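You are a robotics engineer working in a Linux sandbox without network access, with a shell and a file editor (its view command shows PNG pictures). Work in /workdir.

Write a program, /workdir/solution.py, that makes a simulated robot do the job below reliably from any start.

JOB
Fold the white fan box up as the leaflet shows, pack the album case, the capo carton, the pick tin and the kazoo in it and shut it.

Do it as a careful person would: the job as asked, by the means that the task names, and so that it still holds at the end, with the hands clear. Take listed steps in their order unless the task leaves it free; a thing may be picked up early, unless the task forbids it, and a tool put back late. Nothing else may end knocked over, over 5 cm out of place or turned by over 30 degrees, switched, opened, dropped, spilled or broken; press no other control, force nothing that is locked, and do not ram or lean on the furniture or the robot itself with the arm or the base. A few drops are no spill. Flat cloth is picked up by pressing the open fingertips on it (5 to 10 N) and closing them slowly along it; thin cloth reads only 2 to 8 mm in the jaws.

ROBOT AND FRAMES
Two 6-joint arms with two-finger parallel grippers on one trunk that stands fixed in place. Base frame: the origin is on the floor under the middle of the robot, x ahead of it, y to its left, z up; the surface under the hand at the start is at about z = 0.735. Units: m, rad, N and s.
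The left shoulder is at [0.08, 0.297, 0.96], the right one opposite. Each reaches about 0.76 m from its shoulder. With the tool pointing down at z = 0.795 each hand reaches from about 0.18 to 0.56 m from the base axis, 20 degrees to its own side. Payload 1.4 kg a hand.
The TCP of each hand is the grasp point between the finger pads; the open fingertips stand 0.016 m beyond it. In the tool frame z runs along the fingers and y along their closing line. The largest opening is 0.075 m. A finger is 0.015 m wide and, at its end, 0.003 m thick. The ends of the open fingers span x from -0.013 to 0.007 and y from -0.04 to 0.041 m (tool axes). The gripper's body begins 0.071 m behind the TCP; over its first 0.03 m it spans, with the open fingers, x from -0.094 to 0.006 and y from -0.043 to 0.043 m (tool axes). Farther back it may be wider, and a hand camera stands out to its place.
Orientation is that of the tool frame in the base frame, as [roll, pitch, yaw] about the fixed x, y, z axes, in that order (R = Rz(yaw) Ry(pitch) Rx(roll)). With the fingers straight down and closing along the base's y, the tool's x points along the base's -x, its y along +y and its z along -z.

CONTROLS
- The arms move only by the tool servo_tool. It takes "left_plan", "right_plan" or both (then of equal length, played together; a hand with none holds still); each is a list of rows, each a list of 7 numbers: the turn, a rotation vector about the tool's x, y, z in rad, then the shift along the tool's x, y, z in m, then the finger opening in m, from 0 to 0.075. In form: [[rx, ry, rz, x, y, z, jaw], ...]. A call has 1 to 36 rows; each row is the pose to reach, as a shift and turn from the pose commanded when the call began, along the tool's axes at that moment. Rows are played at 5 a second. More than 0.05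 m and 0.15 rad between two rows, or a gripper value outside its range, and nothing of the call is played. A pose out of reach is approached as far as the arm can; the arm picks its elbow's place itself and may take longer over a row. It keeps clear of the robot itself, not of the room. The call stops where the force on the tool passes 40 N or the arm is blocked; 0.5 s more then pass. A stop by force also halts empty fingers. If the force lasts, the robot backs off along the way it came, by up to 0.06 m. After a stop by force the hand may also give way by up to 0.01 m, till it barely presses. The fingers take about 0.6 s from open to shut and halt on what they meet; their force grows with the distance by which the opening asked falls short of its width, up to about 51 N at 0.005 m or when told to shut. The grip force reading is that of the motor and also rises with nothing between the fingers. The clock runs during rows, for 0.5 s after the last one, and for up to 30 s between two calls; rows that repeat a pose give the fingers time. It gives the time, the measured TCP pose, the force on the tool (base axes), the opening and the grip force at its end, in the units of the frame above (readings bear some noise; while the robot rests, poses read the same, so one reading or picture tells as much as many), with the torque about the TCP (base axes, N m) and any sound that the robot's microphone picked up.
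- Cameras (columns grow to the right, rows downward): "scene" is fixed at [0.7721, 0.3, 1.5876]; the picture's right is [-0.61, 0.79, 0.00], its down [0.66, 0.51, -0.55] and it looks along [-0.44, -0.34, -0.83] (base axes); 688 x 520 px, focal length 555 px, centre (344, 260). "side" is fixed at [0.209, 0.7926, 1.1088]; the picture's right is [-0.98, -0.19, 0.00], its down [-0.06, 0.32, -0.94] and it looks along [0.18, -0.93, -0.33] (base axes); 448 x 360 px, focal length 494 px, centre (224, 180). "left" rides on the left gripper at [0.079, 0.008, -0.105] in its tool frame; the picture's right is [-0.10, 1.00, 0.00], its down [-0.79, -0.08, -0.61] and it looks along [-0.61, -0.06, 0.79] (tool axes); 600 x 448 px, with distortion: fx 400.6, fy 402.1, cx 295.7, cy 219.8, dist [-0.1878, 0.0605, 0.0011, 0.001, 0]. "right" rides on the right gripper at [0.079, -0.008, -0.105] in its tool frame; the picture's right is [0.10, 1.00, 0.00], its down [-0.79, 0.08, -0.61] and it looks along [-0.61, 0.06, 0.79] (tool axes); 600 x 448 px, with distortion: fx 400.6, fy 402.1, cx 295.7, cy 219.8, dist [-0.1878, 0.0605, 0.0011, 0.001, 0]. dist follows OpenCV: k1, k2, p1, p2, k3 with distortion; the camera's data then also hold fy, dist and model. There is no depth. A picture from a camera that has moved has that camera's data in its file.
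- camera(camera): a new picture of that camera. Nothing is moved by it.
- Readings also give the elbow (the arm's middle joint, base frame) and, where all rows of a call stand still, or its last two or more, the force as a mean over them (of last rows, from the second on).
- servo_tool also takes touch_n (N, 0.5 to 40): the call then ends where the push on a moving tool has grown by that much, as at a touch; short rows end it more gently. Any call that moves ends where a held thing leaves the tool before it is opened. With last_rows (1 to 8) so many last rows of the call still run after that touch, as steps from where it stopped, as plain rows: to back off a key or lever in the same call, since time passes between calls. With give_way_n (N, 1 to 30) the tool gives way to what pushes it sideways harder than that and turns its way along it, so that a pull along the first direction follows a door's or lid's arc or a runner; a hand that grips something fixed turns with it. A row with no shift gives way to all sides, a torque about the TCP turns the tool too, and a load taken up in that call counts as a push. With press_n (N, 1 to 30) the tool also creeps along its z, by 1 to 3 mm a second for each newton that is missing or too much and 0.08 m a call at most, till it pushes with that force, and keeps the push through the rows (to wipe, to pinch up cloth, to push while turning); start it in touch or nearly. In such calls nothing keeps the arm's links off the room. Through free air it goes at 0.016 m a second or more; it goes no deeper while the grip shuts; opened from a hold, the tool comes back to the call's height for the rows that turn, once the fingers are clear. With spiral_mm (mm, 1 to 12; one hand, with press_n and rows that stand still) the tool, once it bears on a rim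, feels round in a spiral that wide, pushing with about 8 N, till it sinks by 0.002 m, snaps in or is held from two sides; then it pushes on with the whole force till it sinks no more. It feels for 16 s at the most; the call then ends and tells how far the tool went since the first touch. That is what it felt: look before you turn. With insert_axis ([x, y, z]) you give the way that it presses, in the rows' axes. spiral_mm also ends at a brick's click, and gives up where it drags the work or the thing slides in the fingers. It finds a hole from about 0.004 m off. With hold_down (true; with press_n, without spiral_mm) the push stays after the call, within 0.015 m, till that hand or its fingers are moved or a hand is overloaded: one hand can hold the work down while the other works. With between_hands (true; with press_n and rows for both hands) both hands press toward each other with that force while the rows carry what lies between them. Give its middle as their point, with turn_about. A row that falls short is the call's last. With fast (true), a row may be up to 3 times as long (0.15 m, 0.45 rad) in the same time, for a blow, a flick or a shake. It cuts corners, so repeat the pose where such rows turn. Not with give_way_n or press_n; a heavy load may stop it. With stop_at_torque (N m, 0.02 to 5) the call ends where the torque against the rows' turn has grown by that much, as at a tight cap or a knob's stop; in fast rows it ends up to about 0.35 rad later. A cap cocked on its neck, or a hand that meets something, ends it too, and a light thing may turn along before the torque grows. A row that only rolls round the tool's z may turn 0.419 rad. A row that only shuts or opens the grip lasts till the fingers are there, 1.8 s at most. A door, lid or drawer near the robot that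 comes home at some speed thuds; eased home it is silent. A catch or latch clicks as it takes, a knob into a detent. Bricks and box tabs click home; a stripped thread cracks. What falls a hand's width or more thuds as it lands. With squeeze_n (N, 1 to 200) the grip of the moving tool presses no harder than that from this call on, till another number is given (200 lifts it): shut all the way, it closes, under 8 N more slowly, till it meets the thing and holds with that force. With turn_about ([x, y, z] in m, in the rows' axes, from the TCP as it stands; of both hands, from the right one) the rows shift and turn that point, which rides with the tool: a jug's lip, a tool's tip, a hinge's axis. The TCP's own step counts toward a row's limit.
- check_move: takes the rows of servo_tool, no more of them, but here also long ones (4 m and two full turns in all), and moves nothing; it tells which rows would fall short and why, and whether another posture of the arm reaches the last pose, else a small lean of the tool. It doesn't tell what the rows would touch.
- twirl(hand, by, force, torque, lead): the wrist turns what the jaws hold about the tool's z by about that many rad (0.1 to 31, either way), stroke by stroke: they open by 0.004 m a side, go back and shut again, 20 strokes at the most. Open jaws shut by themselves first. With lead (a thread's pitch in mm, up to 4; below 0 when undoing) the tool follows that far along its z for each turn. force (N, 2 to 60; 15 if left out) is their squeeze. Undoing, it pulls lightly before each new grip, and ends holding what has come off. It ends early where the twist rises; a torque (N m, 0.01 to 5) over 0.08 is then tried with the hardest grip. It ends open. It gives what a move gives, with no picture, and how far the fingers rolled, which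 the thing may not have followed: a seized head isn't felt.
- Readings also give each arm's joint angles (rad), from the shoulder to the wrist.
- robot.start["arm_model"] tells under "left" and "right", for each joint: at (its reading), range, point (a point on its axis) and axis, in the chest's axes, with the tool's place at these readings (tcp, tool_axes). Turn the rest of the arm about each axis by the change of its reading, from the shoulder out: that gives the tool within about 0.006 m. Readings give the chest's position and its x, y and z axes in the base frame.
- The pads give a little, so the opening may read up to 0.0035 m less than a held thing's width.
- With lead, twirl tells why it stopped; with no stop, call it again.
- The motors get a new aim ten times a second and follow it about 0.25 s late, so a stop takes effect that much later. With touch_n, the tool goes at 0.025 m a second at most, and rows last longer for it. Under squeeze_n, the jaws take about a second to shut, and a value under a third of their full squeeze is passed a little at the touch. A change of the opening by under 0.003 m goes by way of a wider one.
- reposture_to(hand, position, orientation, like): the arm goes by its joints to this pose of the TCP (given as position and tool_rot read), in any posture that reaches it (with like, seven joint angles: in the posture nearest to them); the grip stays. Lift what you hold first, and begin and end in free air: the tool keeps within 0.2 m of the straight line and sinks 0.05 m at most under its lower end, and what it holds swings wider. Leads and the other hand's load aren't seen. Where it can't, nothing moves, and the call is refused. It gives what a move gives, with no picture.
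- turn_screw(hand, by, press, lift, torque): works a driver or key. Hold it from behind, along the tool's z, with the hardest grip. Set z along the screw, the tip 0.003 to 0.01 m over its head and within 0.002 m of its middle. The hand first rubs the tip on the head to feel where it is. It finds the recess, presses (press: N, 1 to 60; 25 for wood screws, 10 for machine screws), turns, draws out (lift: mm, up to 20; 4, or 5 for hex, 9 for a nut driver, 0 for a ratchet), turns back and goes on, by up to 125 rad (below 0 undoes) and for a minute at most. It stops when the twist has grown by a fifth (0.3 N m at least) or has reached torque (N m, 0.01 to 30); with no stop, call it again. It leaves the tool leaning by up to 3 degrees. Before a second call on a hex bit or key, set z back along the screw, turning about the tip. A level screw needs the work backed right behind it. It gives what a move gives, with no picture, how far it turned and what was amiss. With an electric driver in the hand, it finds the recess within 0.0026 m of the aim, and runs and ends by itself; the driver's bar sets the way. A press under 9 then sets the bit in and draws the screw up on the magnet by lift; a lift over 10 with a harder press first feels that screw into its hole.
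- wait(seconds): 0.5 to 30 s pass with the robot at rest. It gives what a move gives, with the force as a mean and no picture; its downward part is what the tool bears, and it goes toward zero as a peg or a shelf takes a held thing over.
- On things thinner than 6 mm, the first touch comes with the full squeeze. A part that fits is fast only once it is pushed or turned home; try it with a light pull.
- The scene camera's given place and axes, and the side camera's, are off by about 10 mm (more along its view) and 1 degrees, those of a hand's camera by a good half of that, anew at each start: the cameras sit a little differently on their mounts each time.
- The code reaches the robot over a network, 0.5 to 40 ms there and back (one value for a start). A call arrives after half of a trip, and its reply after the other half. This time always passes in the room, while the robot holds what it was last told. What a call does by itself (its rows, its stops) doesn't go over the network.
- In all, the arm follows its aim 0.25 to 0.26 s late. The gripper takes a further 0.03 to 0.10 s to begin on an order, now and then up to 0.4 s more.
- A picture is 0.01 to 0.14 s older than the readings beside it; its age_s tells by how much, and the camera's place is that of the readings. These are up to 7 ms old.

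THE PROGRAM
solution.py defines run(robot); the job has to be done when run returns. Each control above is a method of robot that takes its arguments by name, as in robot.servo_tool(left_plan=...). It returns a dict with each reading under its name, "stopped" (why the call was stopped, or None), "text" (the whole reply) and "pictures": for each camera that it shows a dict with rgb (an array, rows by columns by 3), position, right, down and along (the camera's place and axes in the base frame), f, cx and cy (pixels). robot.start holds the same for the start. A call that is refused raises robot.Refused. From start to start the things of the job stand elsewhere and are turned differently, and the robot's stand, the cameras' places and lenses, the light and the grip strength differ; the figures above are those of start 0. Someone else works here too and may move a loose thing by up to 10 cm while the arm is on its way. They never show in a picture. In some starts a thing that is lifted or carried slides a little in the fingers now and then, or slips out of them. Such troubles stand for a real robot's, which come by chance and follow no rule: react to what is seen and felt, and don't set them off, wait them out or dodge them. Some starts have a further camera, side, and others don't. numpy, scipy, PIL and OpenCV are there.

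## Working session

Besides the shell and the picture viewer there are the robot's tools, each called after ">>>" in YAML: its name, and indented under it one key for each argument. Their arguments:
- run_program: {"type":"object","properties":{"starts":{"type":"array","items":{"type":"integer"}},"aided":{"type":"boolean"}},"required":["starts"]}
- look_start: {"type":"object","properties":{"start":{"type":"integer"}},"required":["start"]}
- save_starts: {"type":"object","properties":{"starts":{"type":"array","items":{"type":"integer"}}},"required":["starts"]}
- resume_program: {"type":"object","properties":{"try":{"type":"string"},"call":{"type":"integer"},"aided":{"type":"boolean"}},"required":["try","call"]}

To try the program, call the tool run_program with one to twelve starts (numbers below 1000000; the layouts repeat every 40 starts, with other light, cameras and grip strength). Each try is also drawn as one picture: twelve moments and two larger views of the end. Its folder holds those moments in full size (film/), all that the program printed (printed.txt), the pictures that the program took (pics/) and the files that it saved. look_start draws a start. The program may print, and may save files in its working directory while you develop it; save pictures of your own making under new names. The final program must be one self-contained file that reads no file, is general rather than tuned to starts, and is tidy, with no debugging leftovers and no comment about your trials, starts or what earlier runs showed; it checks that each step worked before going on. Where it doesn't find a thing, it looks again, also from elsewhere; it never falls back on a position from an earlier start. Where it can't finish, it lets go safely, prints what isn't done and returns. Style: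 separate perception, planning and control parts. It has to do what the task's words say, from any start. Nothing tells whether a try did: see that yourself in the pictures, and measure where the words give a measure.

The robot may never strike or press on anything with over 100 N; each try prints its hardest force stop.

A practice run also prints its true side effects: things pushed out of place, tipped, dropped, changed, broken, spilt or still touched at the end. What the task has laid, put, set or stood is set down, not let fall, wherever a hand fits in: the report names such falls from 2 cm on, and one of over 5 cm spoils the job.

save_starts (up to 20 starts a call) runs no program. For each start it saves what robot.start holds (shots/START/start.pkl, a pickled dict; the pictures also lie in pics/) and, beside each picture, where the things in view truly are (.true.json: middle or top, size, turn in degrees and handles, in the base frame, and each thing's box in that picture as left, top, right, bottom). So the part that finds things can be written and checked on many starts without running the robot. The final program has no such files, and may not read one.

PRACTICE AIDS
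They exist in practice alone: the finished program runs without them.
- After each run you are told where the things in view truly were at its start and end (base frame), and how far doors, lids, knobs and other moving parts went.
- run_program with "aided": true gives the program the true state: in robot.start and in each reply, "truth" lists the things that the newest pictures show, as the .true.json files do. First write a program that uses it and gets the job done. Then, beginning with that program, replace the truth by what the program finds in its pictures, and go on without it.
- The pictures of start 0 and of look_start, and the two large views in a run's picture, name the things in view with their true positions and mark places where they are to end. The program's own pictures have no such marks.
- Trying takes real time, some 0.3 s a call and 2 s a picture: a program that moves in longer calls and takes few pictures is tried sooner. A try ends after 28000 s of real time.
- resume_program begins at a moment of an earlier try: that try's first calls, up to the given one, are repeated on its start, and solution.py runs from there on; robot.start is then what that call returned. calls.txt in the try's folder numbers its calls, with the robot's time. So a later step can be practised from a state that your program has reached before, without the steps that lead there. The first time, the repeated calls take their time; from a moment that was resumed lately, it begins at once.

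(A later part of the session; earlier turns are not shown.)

```bash
cd /workdir; cat src/l_worker.py src/m_job.py
```

```text
from j_planner import *
from k_control import *
# ======================================================================================================================
# Skills: looking, getting into position and moving the box
# ======================================================================================================================

# Yaw, leans along u and v, the v looked at and the height of the views that tell how each arm truly stands.
SURVEY = {"right": ((0, 0, 0, 0, 170), (55, 0, 0, 40, 120), (90, 20, 0, -40, 100), (-50, 0, 0, -220, 130), (15, 10, 25, 0, 110)),
          "left": ((-45, 0, 0, 110, 170), (-95, 0, -10, 60, 130), (-10, 10, -30, 90, 100))}
WHOLE_TABLE = (np.array([420.0, -170.0, 0.0]), (250, 290, 80))
NEARBY = (130, 130, 32)


class Worker:
    """Joins perception, planning and control."""

    def __init__(self, robot):
        self.tracker = Tracker()
        self.rig = Rig(robot, self.tracker)
        self.planner = Planner(self.tracker)
        self.fixed_cameras = [camera for camera in ("scene", "side") if camera in robot.start["pictures"]]
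        self.doubts = ()      # other states of the folds that the last move may have left
        self.looked = set()   # cameras that have looked since the last move
        self.failed = []      # parts that didn't do what they should

    def do(self, *paths, squeeze=None):
        """Plays pairs of a part and its ways, in the box frame, together."""
        self.looked = set()
        self.rig.move({part.hand: ways for part, ways in paths}, self.tracker.box, squeeze)

    def foresee(self, folds, *doubts, shift=4.0):
        """Tells the tracker what the coming move should do to the folds, and what it may do instead."""
        self.tracker.unsettle(shift, shift / 3)
        self.tracker.expect(folds)
        self.doubts = doubts

    def await_grip(self, part, force):
        """Gives slow jaws time to come up to a force, and tells whether they did."""
        for _ in range(3):
            if self.rig.grip_force(part.hand) < force:
                self.do((part, [Way(rows=3)]))
        return self.rig.grip_force(part.hand) >= force

    # ---- Travel

    def routes(self, goals, order):
        """The least gap and the paths when the hands go to their goals one after the other."""
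        postures, gaps, paths = {hand: self.rig.aimed(hand) for hand in HANDS}, [0.0], []
        for hand in order:
            goal = goals[hand]
            arrived = Posture(hand, joints_for(hand, goal.tool))
            distance, angle = separation(postures[hand].tool, goal.tool)
            if distance > 12 or angle > 4 or abs(goal.jaw - self.rig.arms[hand].jaw) > 1:
                opening = max(goal.jaw, self.rig.arms[hand].jaw)
                gap, tools = self.planner.route(postures[hand], goal.tool, postures[OTHER[hand]], opening)
                paths.append({hand: [Way(tool, [], goal.jaw, rows=1) for tool in tools] + [Way(rows=1)]})
                gaps += [gap, arm_distance(arrived, postures[OTHER[hand]]) - 15]
                postures[hand] = arrived
        return min(gaps), paths

    def go_to(self, hovers):
        """Brings hands to ways given in the base frame, and parks the others."""
        parked = {hand: Way(PARKED[hand], jaw=self.rig.arms[hand].jaw) for hand in HANDS}
        orders = (HANDS, HANDS[::-1]) if "left" not in hovers else (HANDS[::-1], HANDS)
        gap, paths = max((self.routes({**parked, **hovers}, order) for order in orders), key=lambda route: route[0])
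        if gap < -10 and hovers:
            self.go_to({})
            gap, paths = max((self.routes({**parked, **hovers}, order) for order in orders), key=lambda route: route[0])
        for path in paths:
            self.looked = set()
            self.rig.move(path, squeeze=FULL_SQUEEZE)

    def hover(self, parts):
        self.go_to({part.hand: replace(part.hover(), tool=self.tracker.box @ part.hover().tool) for part in parts})

    def extra_cost(self, part):
        """Prefers parts that haven't failed and that begin near where the hand is."""
        joints = joints_for(part.hand, self.tracker.box @ part.hover().tool)
        return 10 * self.failed.count(part) + 1.5 * np.abs(joints - self.rig.aimed(part.hand).joints).max()

    def choose(self, task):
        return self.planner.choose(task, self.tracker.box[None], self.extra_cost)

    def get_ready(self, task):
        """Brings the best parts for a task over the box, and looks from there."""
        for _ in range(3):
            planned = self.tracker.box
            worth, parts = self.choose(task)
            if worth < 0:
                break
            self.hover(parts)
            if self.look(*(part.hand for part in parts)):
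                distance, angle = separation(planned, self.tracker.box)
                if distance < 15 and angle < 5:
                    return parts
        raise Interrupted("the box doesn't lie where the hands can work on it")

    def back_off(self):
        """Unloads the hands, lets go of what they pinch and lifts them off the box."""
        for hand in HANDS:
            tool, width = self.rig.measured(hand), self.rig.width(hand)
            if tool[2, 3] < TABLE_Z + 190:
                opening = min(WIDEST, width + 25) if self.rig.grip_force(hand) > 4 else max(width, SHUT)
                lifted = shifted(tool, 40 * Z - 40 * tool[:3, 2])
                try:
                    self.rig.move({hand: [Way(tool, [], rows=5), Way(jaw=opening, rows=4), Way(lifted, stride=15)]},
                                  squeeze=FULL_SQUEEZE)
                except Interrupted:
                    continue
        self.looked = set()
        self.tracker.unsettle(8, 3, 4)

    # ---- Looking

    def sees_box(self, *cameras):
        found = self.tracker.correct([self.rig.view(camera) for camera in cameras], self.doubts)
        if found:
            self.doubts = ()
            self.looked |= set(cameras)
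        return found

    def look(self, *cameras):
        """Looks at the box. Tells whether it was in sight, so that the hands didn't have to leave and search."""
        cameras = [camera for camera in cameras if camera not in self.looked]
        if not cameras or self.sees_box(*cameras):
            return True
        self.tracker.unsettle(8, 3, 3)
        if self.sees_box("scene", *(camera for camera in cameras if camera != "scene")):
            return True
        self.back_off()
        self.find_box(NEARBY)
        return False

    def search_views(self):
        """Pictures of the table from one place after another."""
        if self.planner.room:
            self.go_to({})
        yield from (self.rig.view(camera) for camera in self.fixed_cameras)
        for hand, y in (("right", -180), ("left", 100), ("right", -360)):
            self.rig.reposture(hand, pose(DOWN, (290, y, 1020)))
            view = self.rig.view(hand)
            self.rig.reposture(hand, PARKED[hand])
            yield view

    def find_box(self, spans):
        for view in self.search_views():
            self.tracker.note_posture(view)
            if self.tracker.search(view, spans, self.doubts):
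                self.doubts = ()
                return view
        raise Unfinished("the box can't be found")

    def map_room(self, views):
        board, _ = max((search_board(self.tracker.belief, view) for view in views), key=lambda found: found[1])
        self.planner.room = Room(self.tracker.belief, views, board)

    def survey(self):
        """Finds the flat blank, uses it as a gauge for the arms and cameras, and maps the table."""
        for hand in HANDS:
            self.rig.reposture(hand, PARKED[hand])
        for _ in range(3):
            self.tracker.belief = first_belief()
            self.tracker.belief.reset("box", WHOLE_TABLE[0], 200)
            self.map_room([self.find_box(WHOLE_TABLE[1])])
            seen = {hand: sum(self.survey_view(hand, style) for style in styles) for hand, styles in SURVEY.items()}
            self.go_to({"left": Way(pose(DOWN, (300, 190, 1000)), jaw=WIDEST)})
            overview = self.rig.view("left")
            self.go_to({})
            views = [self.rig.view(camera) for camera in self.fixed_cameras]
            if min(seen.values()) >= 2 and self.tracker.correct(views[:1]):
                self.tracker.correct(views[1:] + [overview])
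                self.map_room([views[0], overview])
                return
        raise Unfinished("the blank can't be measured")

    def survey_view(self, hand, style):
        worth, parts = self.choose(looking_task(hand, *style, {}))
        if worth < 0:
            return False
        self.hover(parts)
        view = self.rig.view(hand)
        self.tracker.fit_fingers(view)
        return self.tracker.correct([view])

    # ---- Sliding the box

    def pinch(self, pincher):
        """Takes a standing panel between the fingers."""
        self.do((pincher, pincher.take()), squeeze=FULL_SQUEEZE)
        self.tracker.unsettle(3, 1)
        self.tracker.belief.loosen(pincher.name, 3)
        if not self.await_grip(pincher, 15) or not 0.8 < self.rig.width(pincher.hand) < 5:
            self.failed.append(pincher)
            raise Interrupted(f"the {pincher.name} isn't between the fingers")

    def grip_on_box(self, part):
        return inverse(self.rig.measured(part.hand)) @ self.tracker.box

    def follow(self, part, grip):
        """Moves the believed box along with the hand that holds it."""
        self.tracker.belief["box"][:] = place_of(self.rig.measured(part.hand) @ grip)

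    def carry(self, goal):
        """Slides the box toward a place."""
        part, places = self.planner.plan_carry(goal, self.tracker.folds, self.extra_cost)
        if part is None:
            raise Unfinished("no hand can slide the box")
        self.hover([part])
        if not self.look(part.hand) or length(self.tracker.belief["box"] - places[0]) > 15:
            return
        if isinstance(part, Pincher):
            self.pinch(part)
        else:
            self.do((part, part.press()))
        grip, start = self.grip_on_box(part), self.tracker.belief["box"].copy()
        tool = inverse(self.tracker.box) @ self.rig.aimed(part.hand).tool
        pushes = None if isinstance(part, Pincher) else [(part.force * (0.45 * unit((goal - start) * [1, 1, 0]) - Z), TIP_Z * Z)]
        slide = [Way(on_table(place) @ tool, pushes, stride=18) for place in np.linspace(start, places[-1], 5)[1:]]
        try:
            self.rig.move({part.hand: slide + [Way(rows=2)]})
        finally:
            self.follow(part, grip)
            slip = 3 if isinstance(part, Pincher) else 5 + 0.15 * length(places[-1] - start)
            self.tracker.unsettle(slip, slip / 2.5)
        self.do((part, part.let_go()))
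        self.look(part.hand)

    def make_room(self, stage, tasks):
        """Slides the box until the hands can do the tasks that are left of a stage."""
        names = list(self.planner.stages)
        later = [self.planner.stages[name] for name in names[names.index(stage) + 1:][:5]]
        for attempt in range(5):
            worth = self.planner.rate(tasks, self.tracker.belief["box"])
            if worth > 9 - 2 * attempt:
                return
            best, goal = self.planner.best_place(tasks, later, self.tracker.folds)
            if worth > max(best - 3, 1):
                return
            self.carry(goal)
from l_worker import *
# ======================================================================================================================
# Skills: folding
# ======================================================================================================================

STANDING = {"wall": 66, "wing": 83, "flap": 56}


class BoxFolder(Worker):
    def angle(self, name):
        return self.tracker.folds[name]

    def lift(self, task, name):
        """Raises a flat or nearly flat panel by some degrees."""
        lifter, = self.get_ready(task)
        angle = self.angle(name)
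        self.foresee({name: (angle + 12, 4)}, {name: (angle, 2)}, {name: (angle + 24, 5)}, shift=5)
        if angle < 5:
            lifter = self.lift_flat(lifter)
        else:
            squeeze, press, pull = lifter.loads(angle)
            self.do((lifter, lifter.take_raised_edge(angle, press, pull)), squeeze=squeeze)
            self.await_grip(lifter, 3)
            self.do((lifter, lifter.further_swing(angle) + [Way(rows=12)]))
        self.do((lifter, lifter.let_go()), squeeze=FULL_SQUEEZE)
        self.look(lifter.hand)
        return self.angle(name) > angle + 4

    def felt_x(self, part, contact):
        return part.stance.locate(inverse(self.tracker.box) @ self.rig.measured(part.hand), contact)[0]

    def lift_flat(self, lifter):
        outer = lifter.outer(lifter.opening)
        self.do((lifter, lifter.touch_edge()), squeeze=FULL_SQUEEZE)
        for by in (5, 10, 15):
            if self.felt_x(lifter, outer) > lifter.reach - 1.5:
                self.do((lifter, lifter.nudge_edge(by)))
        self.do((lifter, lifter.take_flat_edge(self.felt_x(lifter, outer))), squeeze=lifter.SQUEEZE)
        width = self.rig.width(lifter.hand)
        if self.await_grip(lifter, lifter.SQUEEZE - 5) and width > lifter.reach:
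            width = self.rig.width(lifter.hand)
            lifter = lifter.moved(self.felt_x(lifter, lifter.outer(width)) - lifter.reach)
            self.do((lifter, lifter.first_swing(width) + [Way(rows=12)]))
        return lifter

    def bend(self, task, name):
        """Bends a raised panel over so far that it stays up."""
        bender, = self.get_ready(task)
        angle, is_wall = self.angle(name), "wall" in name
        self.foresee({name: (77 if is_wall else 65, 6)}, {name: (angle, 3)}, {name: (52, 7)})
        self.do((bender, bender.take_raised_edge(angle, 11, 1) + bender.stand_up(angle)), squeeze=8)
        self.do((bender, bender.pinch()), squeeze=30)
        self.await_grip(bender, 15)
        self.do((bender, bender.bend()), squeeze=40)
        self.rig.wait(10 if is_wall else 2)
        self.do((bender, bender.let_go()), squeeze=FULL_SQUEEZE)
        self.look(bender.hand)
        return self.angle(name) > angle + 4

    def overfold(self, task, name):
        folder, = self.get_ready(task)
        angle = self.angle(name)
        self.foresee({name: (90, 6)}, {name: (angle, 3)}, {name: (112, 8)})
        self.do((folder, folder.close_in()), squeeze=9)
        if self.await_grip(folder, 6) and self.rig.width(folder.hand) > 35:
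            width = self.rig.arms[folder.hand].jaw = self.rig.width(folder.hand)
            folder = folder.moved(self.felt_x(folder, folder.outer(width)) - 1.5)
            self.do((folder, folder.fold_over(1.5 - width)), squeeze=FULL_SQUEEZE)
            self.rig.wait(6)
        self.do((folder, folder.let_go()), squeeze=FULL_SQUEEZE)
        self.look(folder.hand)
        return self.angle(name) > angle + 4

    def stand_panel_up(self, name):
        """One move toward a standing side wall, wing or flap. Tells whether it stands."""
        tasks, angle = self.planner.stages[name], self.angle(name)
        phase = 0 if angle < 30 else 1 if angle < 55 or "wing" not in name else 2
        self.make_room(name, tasks[phase:])
        (self.lift, self.bend, self.overfold)[phase](tasks[phase], name)
        return self.angle(name) > STANDING[name.split()[-1]]

    def fold_ear(self, name):
        self.make_room(name, self.planner.stages[name])
        sweeper, holder = self.get_ready(self.planner.stages[name][0])
        angle, wall = self.angle(name), PANELS[name].parent
        behind = sweeper.get_behind(angle, self.angle(wall))
        self.foresee({name: (83, 6), wall: (self.angle(wall) - 3, 5)}, *({name: (a, 9)} for a in (angle, 30, 57, 105)))
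        self.do((holder, holder.press()), (sweeper, behind[:1]))
        self.do((sweeper, behind + sweeper.sweep(angle)))
        self.rig.wait(7)
        self.do((sweeper, sweeper.let_go()))
        self.do((holder, holder.let_go()))
        self.look(sweeper.hand, holder.hand)
        if self.angle(name) < 74:
            self.failed.append(sweeper)
        return self.angle(name) >= 74

    def hold_near_wall(self, holder):
        """Returns the holder for the wall as it stands, and its pose in the box frame."""
        holder = holder.for_folds(self.tracker.folds)
        self.pinch(holder)
        return holder, inverse(self.tracker.box) @ self.rig.aimed(holder.hand).tool

    def raise_front_wall(self, stage):
        self.make_room(stage, self.planner.stages[stage])
        scooper, holder = self.get_ready(self.planner.stages[stage][0])
        holder, held = self.hold_near_wall(holder)
        grip = self.grip_on_box(holder)
        self.foresee({"front wall": (45, 7), "wall top": (2, 2), "inner wall": (2, 2)},
                     {"front wall": (0, 3)}, {"front wall": (22, 9)}, shift=6)
        self.do((holder, holder.roll(held)))
        self.do((scooper, scooper.reach_under()))
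        self.do((holder, holder.press(held, 3, 6)), (scooper, [scooper.at_angle(18, rows=6)]))
        self.follow(holder, grip)
        self.do((scooper, scooper.raise_wall() + [Way(rows=15)]))
        self.follow(holder, grip)
        self.do((scooper, scooper.let_go()))
        self.do((holder, holder.let_go()))
        self.look(scooper.hand, holder.hand)
        return self.angle("front wall") > 25

    def roll_inner_wall(self):
        roller, holder = self.get_ready(self.planner.stages["inner wall"][0])
        holder, held = self.hold_near_wall(holder)
        self.do((holder, holder.press(held, 93 - holder.angle, 5)))
        self.tracker.expect({"near wall": (90, 3)})
        self.tracker.unsettle(4, 1.5)
        if not self.look(roller.hand):
            return
        grip, angle = self.grip_on_box(holder), self.angle("front wall")
        rolled = {"front wall": (92, 2), "wall top": (76, 5), "inner wall": (102, 5), "far wall": (87, 4), "near wall": (88, 2),
                  "far front ear": (88, 2), "near front ear": (88, 2)}
        self.foresee(rolled, *({"front wall": (front, 9), "wall top": (top, 12), "inner wall": (inner, 15), "far wall": (78, 5),
                                "near wall": (80, 5)} for front, top, inner in ((48, 3, 3), (55, 25, 30), (65, 30, 65))))
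        roll = roller.roll()
        for ways in (roller.stand_up(angle), roll[:3], roll[3:] + [Way(rows=12)], roller.descend(), roller.close()):
            self.do((roller, ways))
            self.follow(holder, grip)
        self.do((roller, roller.let_go()))
        self.do((holder, replace_angle(holder, 89).let_go()))
        self.look(roller.hand, holder.hand)

    def lock_front(self, stage):
        """Rolls the inner wall in and presses its tabs into their slots, which is heard."""
        tasks = self.planner.stages[stage]
        self.make_room(stage, tasks)
        if self.angle("wall top") + self.angle("inner wall") < 160:
            self.roll_inner_wall()
            return False
        presser, = self.get_ready(tasks[1])
        self.foresee({"wall top": (82, 2), "inner wall": (96, 2), "front wall": (92, 1)}, shift=2)
        self.rig.heard = ""
        self.do((presser, presser.press(23)))
        self.do((presser, presser.let_go()))
        return "click" in self.rig.heard

    def fold_back_wall(self, stage):
        self.make_room(stage, self.planner.stages[stage])
        tilter, holder = self.get_ready(self.planner.stages[stage][0])
        self.foresee({"base": (36, 5)}, {"base": (0, 2)}, {"base": (18, 7)}, shift=6)
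        self.do((holder, holder.press()), (tilter, tilter.touch()))
        self.do((tilter, tilter.tilt()))
        self.rig.wait(6)
        self.do((tilter, tilter.let_go()))
        self.do((holder, [holder.at(2), Way(shifted(holder.at(75).tool, -80 * Y))]))
        self.look("scene", holder.hand)
        return self.angle("base") > 22

    def set_tray_down(self, stage):
        self.make_room(stage, self.planner.stages[stage])
        leveller, = self.get_ready(self.planner.stages[stage][0])
        angle = self.angle("base")
        self.foresee({"base": (0, 0.3), "back wall": (34, 5)}, {"base": (angle, 4), "back wall": (0, 0.3)}, shift=8)
        self.do((leveller, leveller.push_down(angle)))
        self.look("scene", leveller.hand)
        return self.angle("base") < 5

    def shut_lid(self, stage):
        self.make_room(stage, self.planner.stages[stage])
        tucker, pusher = self.get_ready(self.planner.stages[stage][0])
        wall = self.angle("back wall")
        self.foresee({"back wall": (89, 2), "lid": (92, 2), "flap": (87, 2), "far wing": (90, 2), "near wing": (90, 2)},
                     *({"back wall": (back, 8), "lid": (lid, 10), "flap": (66, 8)} for back, lid in ((45, 5), (50, 45), (75, 75))))
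        self.do((tucker, tucker.hold()), (pusher, [pusher.hover(wall), pusher.behind(wall, 35, stride=20)]))
        self.do((pusher, pusher.raise_lid(wall)), (tucker, tucker.brace()))
        self.do((tucker, tucker.stand_back()))
        self.do((pusher, [pusher.lower(55)]))
        for v, push in ((84, 2), (76, 5), (68, 5.5)):
            self.do((tucker, [tucker.before_flap(v, 88, (-push, -0.2 * push), rows=4)]),
                    (pusher, [pusher.lower(55, (0.8 * push, -3.5 - 0.3 * push))]))
        for lid, z, press in ((61, 80, 7), (67, 72, 8), (73, 68, 10), (79, 68, 12)):
            self.do((tucker, [tucker.before_flap(67, z, (-5.5, 0), rows=4)]), (pusher, [pusher.lower(lid, (4.5, -press))]))
        self.do((tucker, tucker.withdraw()), (pusher, [pusher.lower(82, (0, -6))]))
        self.do((pusher, pusher.press_shut() + [Way(rows=12)]))
        self.do((pusher, [Way(pushes=[]), raised(pusher.press_shut()[0], 110)]))
        self.look("scene", pusher.hand)
        return self.angle("lid") > 85


def replace_angle(pincher, angle):
    return pincher.for_folds({pincher.name: angle})


# ======================================================================================================================
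# The job
# ======================================================================================================================

class Job(BoxFolder):
    def __init__(self, robot):
        super().__init__(robot)
        self.steps = None

    def list_steps(self):
        walls = sorted(WALLS_UP, key=lambda name: -self.planner.rate(self.planner.stages[name], self.tracker.belief["box"]))
        self.planner.stages = {name: self.planner.stages[name] for name in (*walls, *self.planner.stages)}
        return ([(name, self.stand_panel_up, 12) for name in walls] + [(name, self.fold_ear, 5) for name in EARS]
                + [("front wall", self.raise_front_wall, 4), ("inner wall", self.lock_front, 8), ("back wall", self.fold_back_wall, 4)]
                + [(name, self.stand_panel_up, 12) for name in ("near wing", "far wing", "flap")]
                + [("tray", self.set_tray_down, 4), ("lid", self.shut_lid, 3)])

    def insist(self, name, skill, tries):
        """Repeats a skill until it tells that its step is done."""
        for _ in range(tries):
            try:
                if skill(name):
                    return
            except Interrupted:
                self.back_off()
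                self.look("scene", *HANDS)
        raise Unfinished(f"the step with the {name} didn't succeed")

    def work(self):
        if self.steps is None:
            self.survey()
            self.steps = self.list_steps()
        while self.steps:
            self.insist(*self.steps[0])
            del self.steps[0]
        self.go_to({})


def run(robot):
    job = Job(robot)
    try:
        job.work()
    except Unfinished as reason:
        print(f"Stopped: {reason}.")
```

>>> run_program:
  starts: [0]
  aided: true

```text
start 0: the program ran to its end; ended at 23 s after 12 calls; force stops 0; side effects: none; picture: runs/060_start0/film.png
truly, at the start (base frame, m): white fan box middle [0.335, -0.064, 0.736], turned -172.0 degrees; album case middle [0.357, 0.255, 0.754], turned -84.0 degrees; white fan box inside top [0.335, -0.066, 0.738], turned -172.0 degrees; capo carton middle [0.432, 0.265, 0.755], turned -81.0 degrees; pick tin middle [0.279, 0.245, 0.753], turned -87.0 degrees; kazoo middle [0.501, 0.274, 0.756], turned -86.0 degrees; white fan box right side middle [0.218, -0.081, 0.736], turned to 0.0 degrees (shut 90.0, open 0.0); white fan box front wall middle [0.32, 0.043, 0.736], turned to -0.0 degrees (shut 90.0, open 0.0); white fan box right front ear middle [0.203, 0.026, 0.736], turned to -0.0 degrees (shut 90.0, open 0.0); white fan box wall top middle [0.316, 0.073, 0.736], turned to -0.0 degrees (shut 90.0, open 0.0); white fan box inner wall middle [0.312, 0.102, 0.736], turned to 0.0 degrees (shut 90.0, open 0.0); white fan box right back ear middle [0.233, -0.187, 0.736], turned to 0.0 degrees (shut 90.0, open 0.0); white fan box back wall middle [0.35, -0.171, 0.736], turned to -0.0 degrees (shut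 90.0, open 0.0); white fan box left side middle [0.452, -0.048, 0.736], turned to 0.0 degrees (shut 90.0, open 0.0); white fan box left front ear middle [0.437, 0.059, 0.736], turned to -0.0 degrees (shut 90.0, open 0.0); goods board middle [0.39, 0.259, 0.739], turned -82.0 degrees
truly, at the end (base frame, m): white fan box middle [0.335, -0.064, 0.736], turned -172.0 degrees; album case middle [0.357, 0.255, 0.754], turned -84.0 degrees; white fan box inside top [0.335, -0.066, 0.738], turned -172.0 degrees; capo carton middle [0.432, 0.265, 0.755], turned -81.0 degrees; pick tin middle [0.279, 0.245, 0.753], turned -87.0 degrees; kazoo middle [0.501, 0.274, 0.756], turned -86.0 degrees; white fan box right back ear middle [0.233, -0.187, 0.736], turned to 0.0 degrees (shut 90.0, open 0.0); white fan box right lid wing middle [0.258, -0.292, 0.736], turned to 0.0 degrees (shut 90.0, open 0.0); white fan box right side middle [0.218, -0.081, 0.736], turned to 0.0 degrees (shut 90.0, open 0.0); white fan box back wall middle [0.35, -0.171, 0.736], turned to -0.0 degrees (shut 90.0, open 0.0); white fan box lid middle [0.364, -0.273, 0.736], turned to 0.0 degrees (shut 90.0, open 0.0); white fan box right front ear middle [0.203, 0.026, 0.736], turned to -0.0 degrees (shut 90.0, open 0.0); white fan box lid flap middle [0.378, -0.371, 0.736], turned to 0.0 degrees (shut 90.0, open 0.0); white fan box left back ear middle [0.467, -0.154, 0.736], turned to 0.0 degrees (shut 90.0, open 0.0); white fan box front wall middle [0.32, 0.043, 0.736], turned to -0.0 degrees (shut 90.0, open 0.0); white fan box left lid wing middle [0.471, -0.262, 0.736], turned to 0.0 degrees (shut 90.0, open 0.0)
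truly, parts that move: white fan box right side turns from 90 (shut) to 0 (open) degrees: 0 at the start, 0 to 0 on the way, 0 at the end; white fan box front wall turns from 90 (shut) to 0 (open) degrees: -0 at the start, -0 to -0 on the way, -0 at the end; white fan box right front ear turns from 90 (shut) to 0 (open) degrees: -0 at the start, -0 to -0 on the way, -0 at the end; white fan box wall top turns from 90 (shut) to 0 (open) degrees: -0 at the start, -0 to -0 on the way, -0 at the end; white fan box inner wall turns from 90 (shut) to 0 (open) degrees: 0 at the start, 0 to 0 on the way, 0 at the end; white fan box right back ear turns from 90 (shut) to 0 (open) degrees: 0 at the start, 0 to 0 on the way, 0 at the end; white fan box back wall turns from 90 (shut) to 0 (open) degrees: -0 at the start, -0 to -0 on the way, -0 at the end; white fan box left side turns from 90 (shut) to 0 (open) degrees: 0 at the start, 0 to 0 on the way, 0 at the end
 [3] sc box [340 -57   8] e[5.4 7.  0.1] 
 [5] r box [334 -64   8] e[-1.1  0.   0.1] 
 [7] r box [332 -68   8] e[-3.3 -3.8  0.2] 
 [11] r box [334 -67   8] e[-1.1 -2.8  0.3] 
  [12] ['work:234'] right hand out of reach, approached as far as the arm can: row 9 (row 9: the arm would meet the robot's body; short by 0.004 m and 0.052 rad)
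EXC Interrupted('a pose was out of reach') ['survey:165', '<genexpr>:165', 'survey_view:180', 'hover:74', 'go_to:71', 'move:101', 'play:115']
end @ 12
```

```bash
cd /workdir; cat src/i_styles.py
```

```text
from h_ways import *
# ======================================================================================================================
# Planning: the parts that a hand can play. Their paths are in the box frame.
# ======================================================================================================================


class Part:
    """One hand's share in a step, done in one style. The lower its cost, the better the style."""
    hand = ""
    cost = 0.0
    works = ()       # the panels that it moves
    footing = ()     # points that need the table under them

    def hover(self):
        """Where the hand waits and looks before it begins."""
        raise NotImplementedError

    def preview(self):
        """The ways that stand for its whole path."""
        raise NotImplementedError


class Looker(Part):
    """Points the hand's camera at a spot, from a height of the fingertips."""

    def __init__(self, hand, spot, axes, height, cost=0.0):
        self.hand, self.cost = hand, cost
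        sight, camera = axes @ [-0.61, 0, 0.79], axes @ [79, 0, -121]
        self.tool = placed(axes, TIP_Z * Z, np.array([*spot, 0]) + sight * (height + camera[2]) / sight[2] - camera)

    def hover(self):
        return Way(self.tool, [], WIDEST)

    def preview(self):
        return [self.hover()]


class StancePart(Part):
    def __init__(self, stance, cost=0.0):
        self.stance, self.hand, self.cost = stance, stance.hand, cost
        self.way, self.tip, self.push = stance.way, stance.tip, stance.push


PANEL_REACH = {"far wall": 53.5, "near wall": 53.5, "far wing": 44.9, "near wing": 44.9, "flap": 44.2}


class Folder(StancePart):
    """Folds a panel with one hand: the inner finger presses beside the crease, the outer one works on the panel."""

    def __init__(self, name, stance, cost=0.0):
        super().__init__(stance, cost)
        self.name, self.works, self.reach = name, (name,), PANEL_REACH[name]
        self.opening = min(WIDEST, self.reach + 21.5)
        self.footing = [apply(stance.frame, (-12, 0, 0))]

    def moved(self, shift):
        """The same for a crease that was felt to lie farther out."""
        return type(self)(self.name, replace(self.stance, frame=self.stance.frame @ pose(position=shift * X)))

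    def inner(self, opening):
        return self.tip(-opening / 2)

    def outer(self, opening):
        return self.tip(opening / 2)

    def hover(self):
        return self.way(-11, 75, 0, self.inner(self.opening), jaw=self.opening, pushes=[])

    def take_raised_edge(self, angle, press, pull):
        wide, opening = self.inner(self.opening), self.reach * cos(angle) + 5
        return [self.way(-11, 8, -1, wide, stride=22), self.way(-11, 2, -1, wide, (0, -press)),
                self.way(-5, 2, -1, self.inner(opening), (-pull, -press), jaw=20, rows=7)]


class Lifter(Folder):
    """Lifts a panel a little by the friction of its edge on the outer finger."""
    PRESS, PULL, SQUEEZE = 19, 7, 12

    def touch_edge(self):
        outer = self.outer(self.opening)
        return [self.way(self.reach + 8, 8, -6, outer, stride=22), self.way(self.reach + 8, 0, -6, outer, (0, -1.5), rows=2),
                self.way(self.reach - 3, 0, -6, outer, (-2.5, -1.5), rows=3)]

    def nudge_edge(self, by):
        return [self.way(self.reach - 3 - by, 0, -6, self.outer(self.opening), rows=2)]

    def take_flat_edge(self, x):
        """Shifts the weight from the outer finger, which stands at x, to the inner one while the jaws close."""
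        ways = [self.way(x, 0, -4.5, self.outer(self.opening), (-3, -self.PRESS))]
        for number in range(8):
            share, jaw = (number + 1) / 8, self.opening - 3.5 * (number // 2 + 1)
            width = max(jaw, self.opening - 9)
            pushes = [self.push(-3 - (self.PULL - 3) * share, -self.PRESS * (1 - share), self.outer(width)),
                      self.push(0, -self.PRESS * share, self.inner(width))]
            ways.append(self.way(x, 0, 4 * share - 4.5, self.outer(width), pushes=pushes, jaw=jaw, rows=1))
        return ways

    def swing(self, angle, inner_x, squeeze, loads, gains):
        """Tilts the hand about the inner fingertip, so that the outer pad carries the edge up by the gains.

        loads are the press and the pull on the box at the beginning and at the end.
        """
        height, ways = self.reach * sin(angle), []
        for gain, (press, pull) in zip(gains, np.linspace(*loads, len(gains) + 1)[1:]):
            now = angle + gain
            edge = polar(self.reach, now) - [inner_x, 0]
            width = np.sqrt(edge @ edge - height ** 2)
            tilt = angle_of(*edge) - angle_of(width, height)
            normal = squeeze + (pull * cos(tilt) + press * sin(tilt)) / 2
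            friction = (230 / self.reach * min(1, gain / 8) - normal * sin(now - tilt)) / cos(now - tilt)
            on_edge = polar(-normal, tilt) + polar(friction, tilt + 90)
            pushes = [self.push(*(-on_edge - [pull, press]), self.inner(width)),
                      self.push(*on_edge, self.outer(width) - height * Z)]
            ways.append(self.way(inner_x, 2, tilt - 1, self.inner(width), pushes=pushes, jaw=20, rows=1))
        return ways

    def first_swing(self, width):
        return self.swing(0, self.reach - width, self.SQUEEZE, ((self.PRESS, self.PULL), (16, 3)), range(3, 34, 3))

    @staticmethod
    def loads(angle):
        """Squeeze, press and pull for a panel that is up by this angle already."""
        return [np.interp(angle, (5, 20), values) for values in ((11, 8), (17, 12), (5, 1))]

    def further_swing(self, angle):
        squeeze, press, pull = self.loads(angle)
        return self.swing(angle, -4, squeeze, ((press, pull), (12, 1)), range(4, 45, 4))

    def let_go(self):
        return [self.way(-10, 6, 22, self.inner(self.opening), jaw=self.opening, pushes=[], rows=4), self.hover()]

    def preview(self):
        return [self.hover(), self.take_flat_edge(self.reach)[0], self.first_swing(self.reach + 13)[-1],
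                self.further_swing(12)[-1]]


class Bender(Folder):
    """Stands a raised panel up, pinches it at its crease and bends it over."""

    def stand_up(self, angle):
        return [self.way(-2, 2, 15, self.inner(self.reach * cos(angle) + 2), (0, -11), rows=4)]

    def pinch(self):
        return [self.way(-2, 3, 18, self.tip(), (0, -7), jaw=0, rows=8)]

    def pinched(self, tilt, **options):
        return self.way(*(polar(6, 90 + tilt) + [0, 1.2]), tilt, self.tip(), **options)

    def bend(self):
        pushes = [self.push(4, 0, self.tip()), self.push(-4, -4, self.tip() - 40 * Z)]
        return [self.pinched(30, force=(0, -4)), self.pinched(47 if "wall" in self.name else 30, pushes=pushes, rows=4)]

    def let_go(self):
        return [self.pinched(-5, force=(0, -1)), Way(jaw=30, rows=3), self.way(10, 80, -5, self.tip(), pushes=[])]

    def preview(self):
        return [self.hover(), self.take_raised_edge(35, 11, 1)[-1], replace(self.bend()[-1], jaw=3), self.let_go()[0]]


class Overfolder(Folder):
    """Presses a standing panel almost flat on its neighbour, so that it springs back to upright."""
    PRESS, STAND, RADIUS = 20, -45, 27

    def hover(self):
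        return self.way(self.STAND, 70, 0, self.inner(WIDEST), jaw=WIDEST, pushes=[])

    def close_in(self):
        return [self.way(self.STAND, 10, 0, self.inner(WIDEST), stride=20),
                self.way(self.STAND, 2, 0, self.inner(WIDEST), (0, -self.PRESS)),
                self.way(self.STAND, 2, 2, self.inner(2 - self.STAND), (0, -self.PRESS), jaw=25, rows=7)]

    def fold_over(self, inner_x):
        ways = []
        for angle in (90, 105, 120, 135, 148, 158):
            span = polar(self.RADIUS, angle) + [1.5 * sin(angle) - inner_x, 0]
            width, on_panel = length(span), polar(230 / self.RADIUS * min(1, (angle - 60) / 50), angle + 90)
            pushes = [self.push(*(-on_panel - [0, self.PRESS]), self.inner(width)), self.push(*on_panel, self.outer(width))]
            ways.append(self.way(inner_x, 2, angle_of(*span), self.inner(width), pushes=pushes, jaw=width,
                                 rows=6 if angle == 90 else 3, gliding=True))
        return ways

    def let_go(self):
        wide = self.inner(WIDEST)
        return [self.way(self.STAND, 4, 25, wide, jaw=WIDEST, pushes=[], rows=6, gliding=True),
                self.way(self.STAND, 6, 5, wide), self.hover()]

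    def preview(self):
        return [self.hover(), self.close_in()[1], *self.fold_over(self.STAND)[1::2]]


def lowest_tip(axes):
    """The point of the shut fingertips that comes down first."""
    points = grid((-8, 6), (-4, 4), [TIP_Z])
    weights = np.exp(-points @ axes[2] + TIP_Z * axes[2, 2])
    return weights @ points / weights.sum()


class Presser(Part):
    """Holds the box down with the shut fingertips."""

    def __init__(self, hand, spot, axes, force, cost=0.0):
        self.hand, self.spot, self.axes, self.force, self.cost = hand, spot, axes, force, cost
        self.footing = [np.array([*spot, 0])]

    def at(self, height, force=0.0, **options):
        tip = lowest_tip(self.axes)
        return Way(placed(self.axes, tip, (*self.spot, height)), [(-force * Z, tip)], **options)

    def hover(self):
        return self.at(95, jaw=SHUT)

    def press(self):
        return [self.at(10, stride=22), self.at(2, self.force)]

    def let_go(self):
        return [self.at(2), self.hover()]

    def preview(self):
        return [self.hover(), self.press()[-1]]


SHUT_BLADE = np.vstack([finger_points(SHUT, sign, np.arange(TIP_Z, -56, -3)) for sign in (-1, 1)]) - TIP_Z * Z


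class Sweeper(Part):
    """Sweeps an ear round its crease with the shut fingertips."""
    RADIUS = 46
    SWEEP = ((20, 86, 20), (45, 87, 28), (70, 85, 35), (95, 78, 35), (115, 72, 33), (135, 72, 30), (140, 72, 30))

    def __init__(self, hand, name, axes):
        self.hand, self.name, self.axes = hand, name, axes
        self.works = (PANELS[name].parent,)
        self.side, self.end = PANELS[self.works[0]].outward[0], PANELS[name].outward[1]
        overhangs = [self.overhang(angle, 80, 21) / 30 for angle in (10, 45, 80)]
        self.cost = np.maximum(overhangs, 0.2) @ [12, 8, 2] - 4.4

    def directions(self, angle, wall):
        """Up the ear's crease, from it along the ear, and the way that the ear moves."""
        inward = np.array([-self.side * sin(wall), 0, cos(wall)])
        return (np.array([self.side * cos(wall), 0, sin(wall)]), cos(angle) * self.end * Y + sin(angle) * inward,
                cos(angle) * inward - sin(angle) * self.end * Y)

    def overhang(self, angle, wall, height):
        """How far the fingers stand out toward the ear, below its top edge."""
        up, _, onward = self.directions(angle, wall)
        blade = SHUT_BLADE @ self.axes.T
        return (blade[blade @ up < 51.5 - height] @ onward).max()

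    def at(self, angle, wall, height, **options):
        up, along, onward = self.directions(angle, wall)
        point = np.array([self.side * SIDE_CREASE, self.end * EAR_CREASE, CARD / 2]) + height * up + self.RADIUS * along
        return Way(placed(self.axes, TIP_Z * Z, point - (self.overhang(angle, wall, height) + CARD / 2) * onward), **options)

    def hover(self, wall=76):
        return raised(self.at(-15, wall, 18), 70, jaw=SHUT, pushes=[])

    def get_behind(self, angle, wall):
        behind = self.at(angle - 17, wall, 18, stride=20)
        return [raised(behind, 55), behind]

    def sweep(self, angle):
        return [self.at(*stage, stride=15) for stage in self.SWEEP if stage[0] > angle]

    def let_go(self):
        return [self.at(115, 72, 33), self.at(78, 76, 35), raised(self.at(78, 76, 35), 55)]

    def preview(self):
        return [self.hover(), self.at(-17, 76, 18), *(self.at(*stage) for stage in self.SWEEP[1::2])]


class Pincher(StancePart):
    """Pinches a standing wall or wing, to hold the box or to slide it."""

    def __init__(self, name, angle, stance, cost=0.0):
        super().__init__(stance, cost)
        self.name, self.angle, self.works = name, angle, (name,)

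    def for_folds(self, folds):
        return type(self)(self.name, folds[self.name], self.stance)

    def at(self, radius, angle, force=None, **options):
        return self.way(*(polar(radius, angle) + [0, CARD / 2]), angle - 90, self.tip(), force, **options)

    def hover(self):
        return self.at(90, self.angle, jaw=45, pushes=[])

    def take(self):
        return [self.at(17, self.angle, stride=22), self.at(17, self.angle + 2, jaw=0, rows=6)]

    def let_go(self):
        return [Way(pushes=[], rows=2), self.at(17, self.angle, jaw=38, rows=3), self.hover()]

    def preview(self):
        return [self.hover(), self.take()[-1]]


class Dragger(Presser):
    """Drags the flat blank under the open fingertips."""

    def hover(self):
        return self.at(80, jaw=WIDEST)


class WallHolder(Pincher):
    """Holds the near wall while the other hand works on the front."""

    @staticmethod
    def roll(tool):
        """Rolls the box about its far side, which lifts the front edge off the table."""
        return [Way(hinged(SIDE_CREASE * X, Y, 16) @ tool)]

    def press(self, tool, turn_by, rows):
        """Presses the wall down on the table and turns it inward."""
        return [Way(hinged(PANELS[self.name].pivot, Y, turn_by) @ tool, [(-10 * Z, self.tip())], rows=rows)]

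    def preview(self):
        tool = self.take()[-1].tool
        return [self.hover(), replace(self.roll(tool)[0], jaw=3), *self.press(tool, 12, 1)]


FRONT_REACH = 110.5


class FrontWorker(StancePart):
    """Pushes the front wall, with the inner wall that hangs on it, round its crease."""
    TILT = -35

    def behind_edge(self, v, z, force=None, **options):
        return self.way(v, z, self.TILT, self.tip(-8) - 18 * Z, force, **options)

    def at_angle(self, angle, rows=2):
        force = polar(-np.interp(angle, (20, 55), (4, 0)), angle) + polar(2.1, angle + 90)
        return self.behind_edge(*(polar(FRONT_REACH, angle) + [END_CREASE, 0]), force, rows=rows)

    def inner_finger(self, v, z, tilt, opening, force, rows):
        return self.way(v, z, tilt, self.tip(-opening / 2), force, jaw=opening, rows=rows)


class Scooper(FrontWorker):
    """Gets under the lifted front edge and raises the front wall."""
    works = ("front wall",)

    def hover(self):
        return self.behind_edge(212, 95, jaw=SHUT, pushes=[])

    def reach_under(self):
        return [self.behind_edge(212, 25, stride=20), self.behind_edge(190, 25, (-2, 0), stride=12)]

    def raise_wall(self):
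        return [self.at_angle(angle) for angle in (25, 33, 42, 52, 62)] + [
            self.inner_finger(106, 85, -32, SHUT, (-2.3, 0.6), 3), self.inner_finger(84, 84, -32, SHUT, (-3, 0), 4)]

    def let_go(self):
        return [self.inner_finger(106, 85, -32, SHUT, (-1, 0), 3), self.behind_edge(160, 90, (0, 0), rows=4),
                self.behind_edge(190, 100)]

    def preview(self):
        return [self.hover(), self.reach_under()[0], self.at_angle(42), self.raise_wall()[-1]]


class Roller(FrontWorker):
    """Rolls the inner wall over the ears and down into the box."""
    works = ("front wall",)
    ROLL = ((15, -30, 8, 0), (30, -28, 9, 0), (45, -25, 10, 1), (60, -22, 11, 2), (75, -18, 12, 3), (90, -14, 13, 3))

    def hover(self):
        return self.behind_edge(195, 115, jaw=SHUT, pushes=[])

    def stand_up(self, angle):
        behind = self.behind_edge(*(polar(FRONT_REACH + 14, angle - 8) + [END_CREASE, 0]), stride=20)
        return [behind] + [self.at_angle(a) for a in np.arange(angle + 5, 63, 10)] + [
            self.inner_finger(106, 85, -32, 10, (-2.3, 0.6), 3), self.inner_finger(84, 84, -32, 30, (-3, 0), 4)]

    def roll(self):
        return [self.inner_finger(*(polar(27, 90 + angle) + [80, 57]), tilt, 30,
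                                  polar(push, 180 + angle) + polar(drag, 90 + angle), 2)
                for angle, tilt, push, drag in self.ROLL]

    def descend(self):
        return [self.inner_finger(41, z, tilt, 46, force, 4)
                for z, tilt, force in ((52, -3, (-3, -11)), (30, 0, (1, -12)), (8, 0, (1, -14)))]

    def close(self):
        return [self.way(77.5, 12, 0, self.tip(), (0, -5), jaw=16, rows=10, gliding=True),
                Way(pushes=[], jaw=12, rows=3), Way(jaw=8.5, rows=5, gliding=True), Way(rows=3)]

    def let_go(self):
        return [Way(jaw=30, rows=3), self.way(77.5, 90, 0, self.tip())]

    def preview(self):
        return [self.hover(), self.stand_up(45)[-1], self.roll()[-1], self.descend()[-1], self.let_go()[-1]]


class TopPresser(StancePart):
    """Presses on the top of the front wall with the shut fingertips."""
    works = ("front wall",)

    def __init__(self, stance, tilt, cost=0.0):
        super().__init__(stance, cost)
        self.tilt = tilt

    def at(self, v, z, force=None, **options):
        return self.way(v, z, self.tilt, self.tip(np.clip(-self.tilt, -4, 4)), force, **options)

    def hover(self):
        return self.at(77, 110, jaw=SHUT, pushes=[])

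    def press(self, force):
        return [self.at(77, 66, stride=15), Way(rows=2), self.at(77, 56, (0, -8), rows=4), self.at(77, 56, (0, -force), rows=9)]

    def let_go(self):
        return [Way(pushes=[], rows=5), self.hover()]

    def preview(self):
        return [self.hover(), self.press(22)[-1]]


class Tilter(StancePart):
    """Pushes the tray up about the back crease, which folds the back wall while the lid stays on the table."""
    works = ("base",)
    TILT = -45

    def at(self, angle, gap=0.0, push=6.0, **options):
        lever = polar(164.5 + gap, angle) + polar(30, angle + 90)
        heading = angle_of(*lever)
        force = polar(-push, heading) + polar(1.45 * min(1, angle / 10) * (push > 0), heading + 90)
        return self.way(*(lever + [-END_CREASE, 1.5]), self.TILT, self.tip(-4), force, **options)

    def hover(self):
        return raised(self.at(0, 22, 0), 65, jaw=SHUT, pushes=[])

    def touch(self):
        return [self.at(0, 22, 0, stride=20), Way(rows=6), self.at(0, 3, 0, rows=2), self.at(0, rows=4)]

    def tilt(self):
        return [self.at(angle, rows=2) for angle in (5, 10, 16, 23, 30, 38, 46, 54, 62, 70, 78, 86)]

    def let_go(self):
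        return [self.at(angle, push=3, rows=2) for angle in (78, 70, 62, 54, 47)] + [self.at(47, 5, 0, rows=2), self.at(47, 45, 0)]

    def preview(self):
        return [self.hover(), self.at(0, 22, 0), self.at(40), self.at(86), self.let_go()[-1]]


class Leveller(StancePart):
    """Pushes the tilted tray down by the top of its front wall."""
    works = ("base",)

    def at(self, angle, height, **options):
        return self.way(*(polar(160, angle) + polar(height, angle + 90) + [-END_CREASE, 1.5]), -25, self.tip(), **options)

    def hover(self, angle=34):
        return self.at(angle, 90, jaw=SHUT, pushes=[])

    def push_down(self, angle):
        return [self.hover(angle), Way(rows=2), self.at(angle, 55, stride=10),
                *(self.at(a, 55, rows=2) for a in np.linspace(angle, 0, 8)[1:]), self.at(0, 115)]

    def preview(self):
        return [self.hover(), self.at(20, 55), self.at(0, 55)]


class LidPusher(StancePart):
    """Pushes the lid from behind, up and over the tray."""
    works = ("back wall",)
    RADIUS = 70

    def behind(self, wall, gap=0.0, **options):
        """Behind the lid's outer edge, for a back wall at this angle."""
        return self.way(-END_CREASE - 206 * cos(wall) + 14 - gap, 206 * sin(wall) - 25, 45, self.tip(4), **options)

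    def on_lid(self, lid, radius, wall=90, tilt=45, force=None, **options):
        along, onward = polar(1, 180 - wall - lid), polar(1, 90 - wall - lid)
        point = polar(53.7, 180 - wall) + [-END_CREASE, 1.5] + radius * along - 1.5 * onward
        if np.ndim(force) == 0:
            force = (force or 220 / radius) * (onward - min(0.6, cos(lid) / sin(max(lid, 1))) * along)
        return self.way(*point, tilt, self.tip(4), force, **options)

    def hover(self, wall=34):
        return raised(self.behind(wall, 45), 50, jaw=SHUT, pushes=[])

    def raise_lid(self, wall):
        return ([self.behind(angle, stride=15) for angle in np.arange(wall, 62, 7)]
                + [self.on_lid(0, 120, angle, force=1, stride=15) for angle in (70, 80, 90)]
                + [self.on_lid(*stage, stride=12) for stage in ((5, 112), (12, 102), (20, 92), (27, 84), (35, 76))]
                + [self.lower(45)])

    def lower(self, lid, force=None):
        return self.on_lid(lid, self.RADIUS, tilt=40, force=force, rows=4)

    def press_shut(self):
        return [self.on_lid(90, self.RADIUS, tilt=35, force=14, rows=8)]

    def preview(self):
        return [self.hover(), self.behind(34, 35), self.on_lid(0, 120), self.lower(45), self.lower(55, (5, -5)),
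                self.lower(79, (5.5, -12)), self.press_shut()[0]]


class Tucker(TopPresser):
    """Holds the tray down while the lid comes up, then tucks the flap in behind the front wall."""
    works = ("front wall", "back wall")

    def hold(self):
        return [self.at(79, 64, stride=15), self.at(79, 56, (0, -12))]

    def brace(self):
        return [self.at(79, 56, (-3, -12), rows=10)]

    def before_flap(self, v, z, force=None, **options):
        return self.way(v, z, -16, self.tip(-4), force, **options)

    def stand_back(self):
        return [Way(pushes=[], rows=3), self.at(95, 70), self.before_flap(108, 88)]

    def withdraw(self):
        return [self.before_flap(80, 68, (0, 0), rows=4), self.before_flap(125, 90), self.before_flap(190, 130)]

    def preview(self):
        return [self.hover(), self.hold()[-1], self.brace()[0], self.brace()[0], self.before_flap(67, 88, (-6, -1)),
                self.before_flap(66, 66, (-6, 0)), self.withdraw()[-1]]
```

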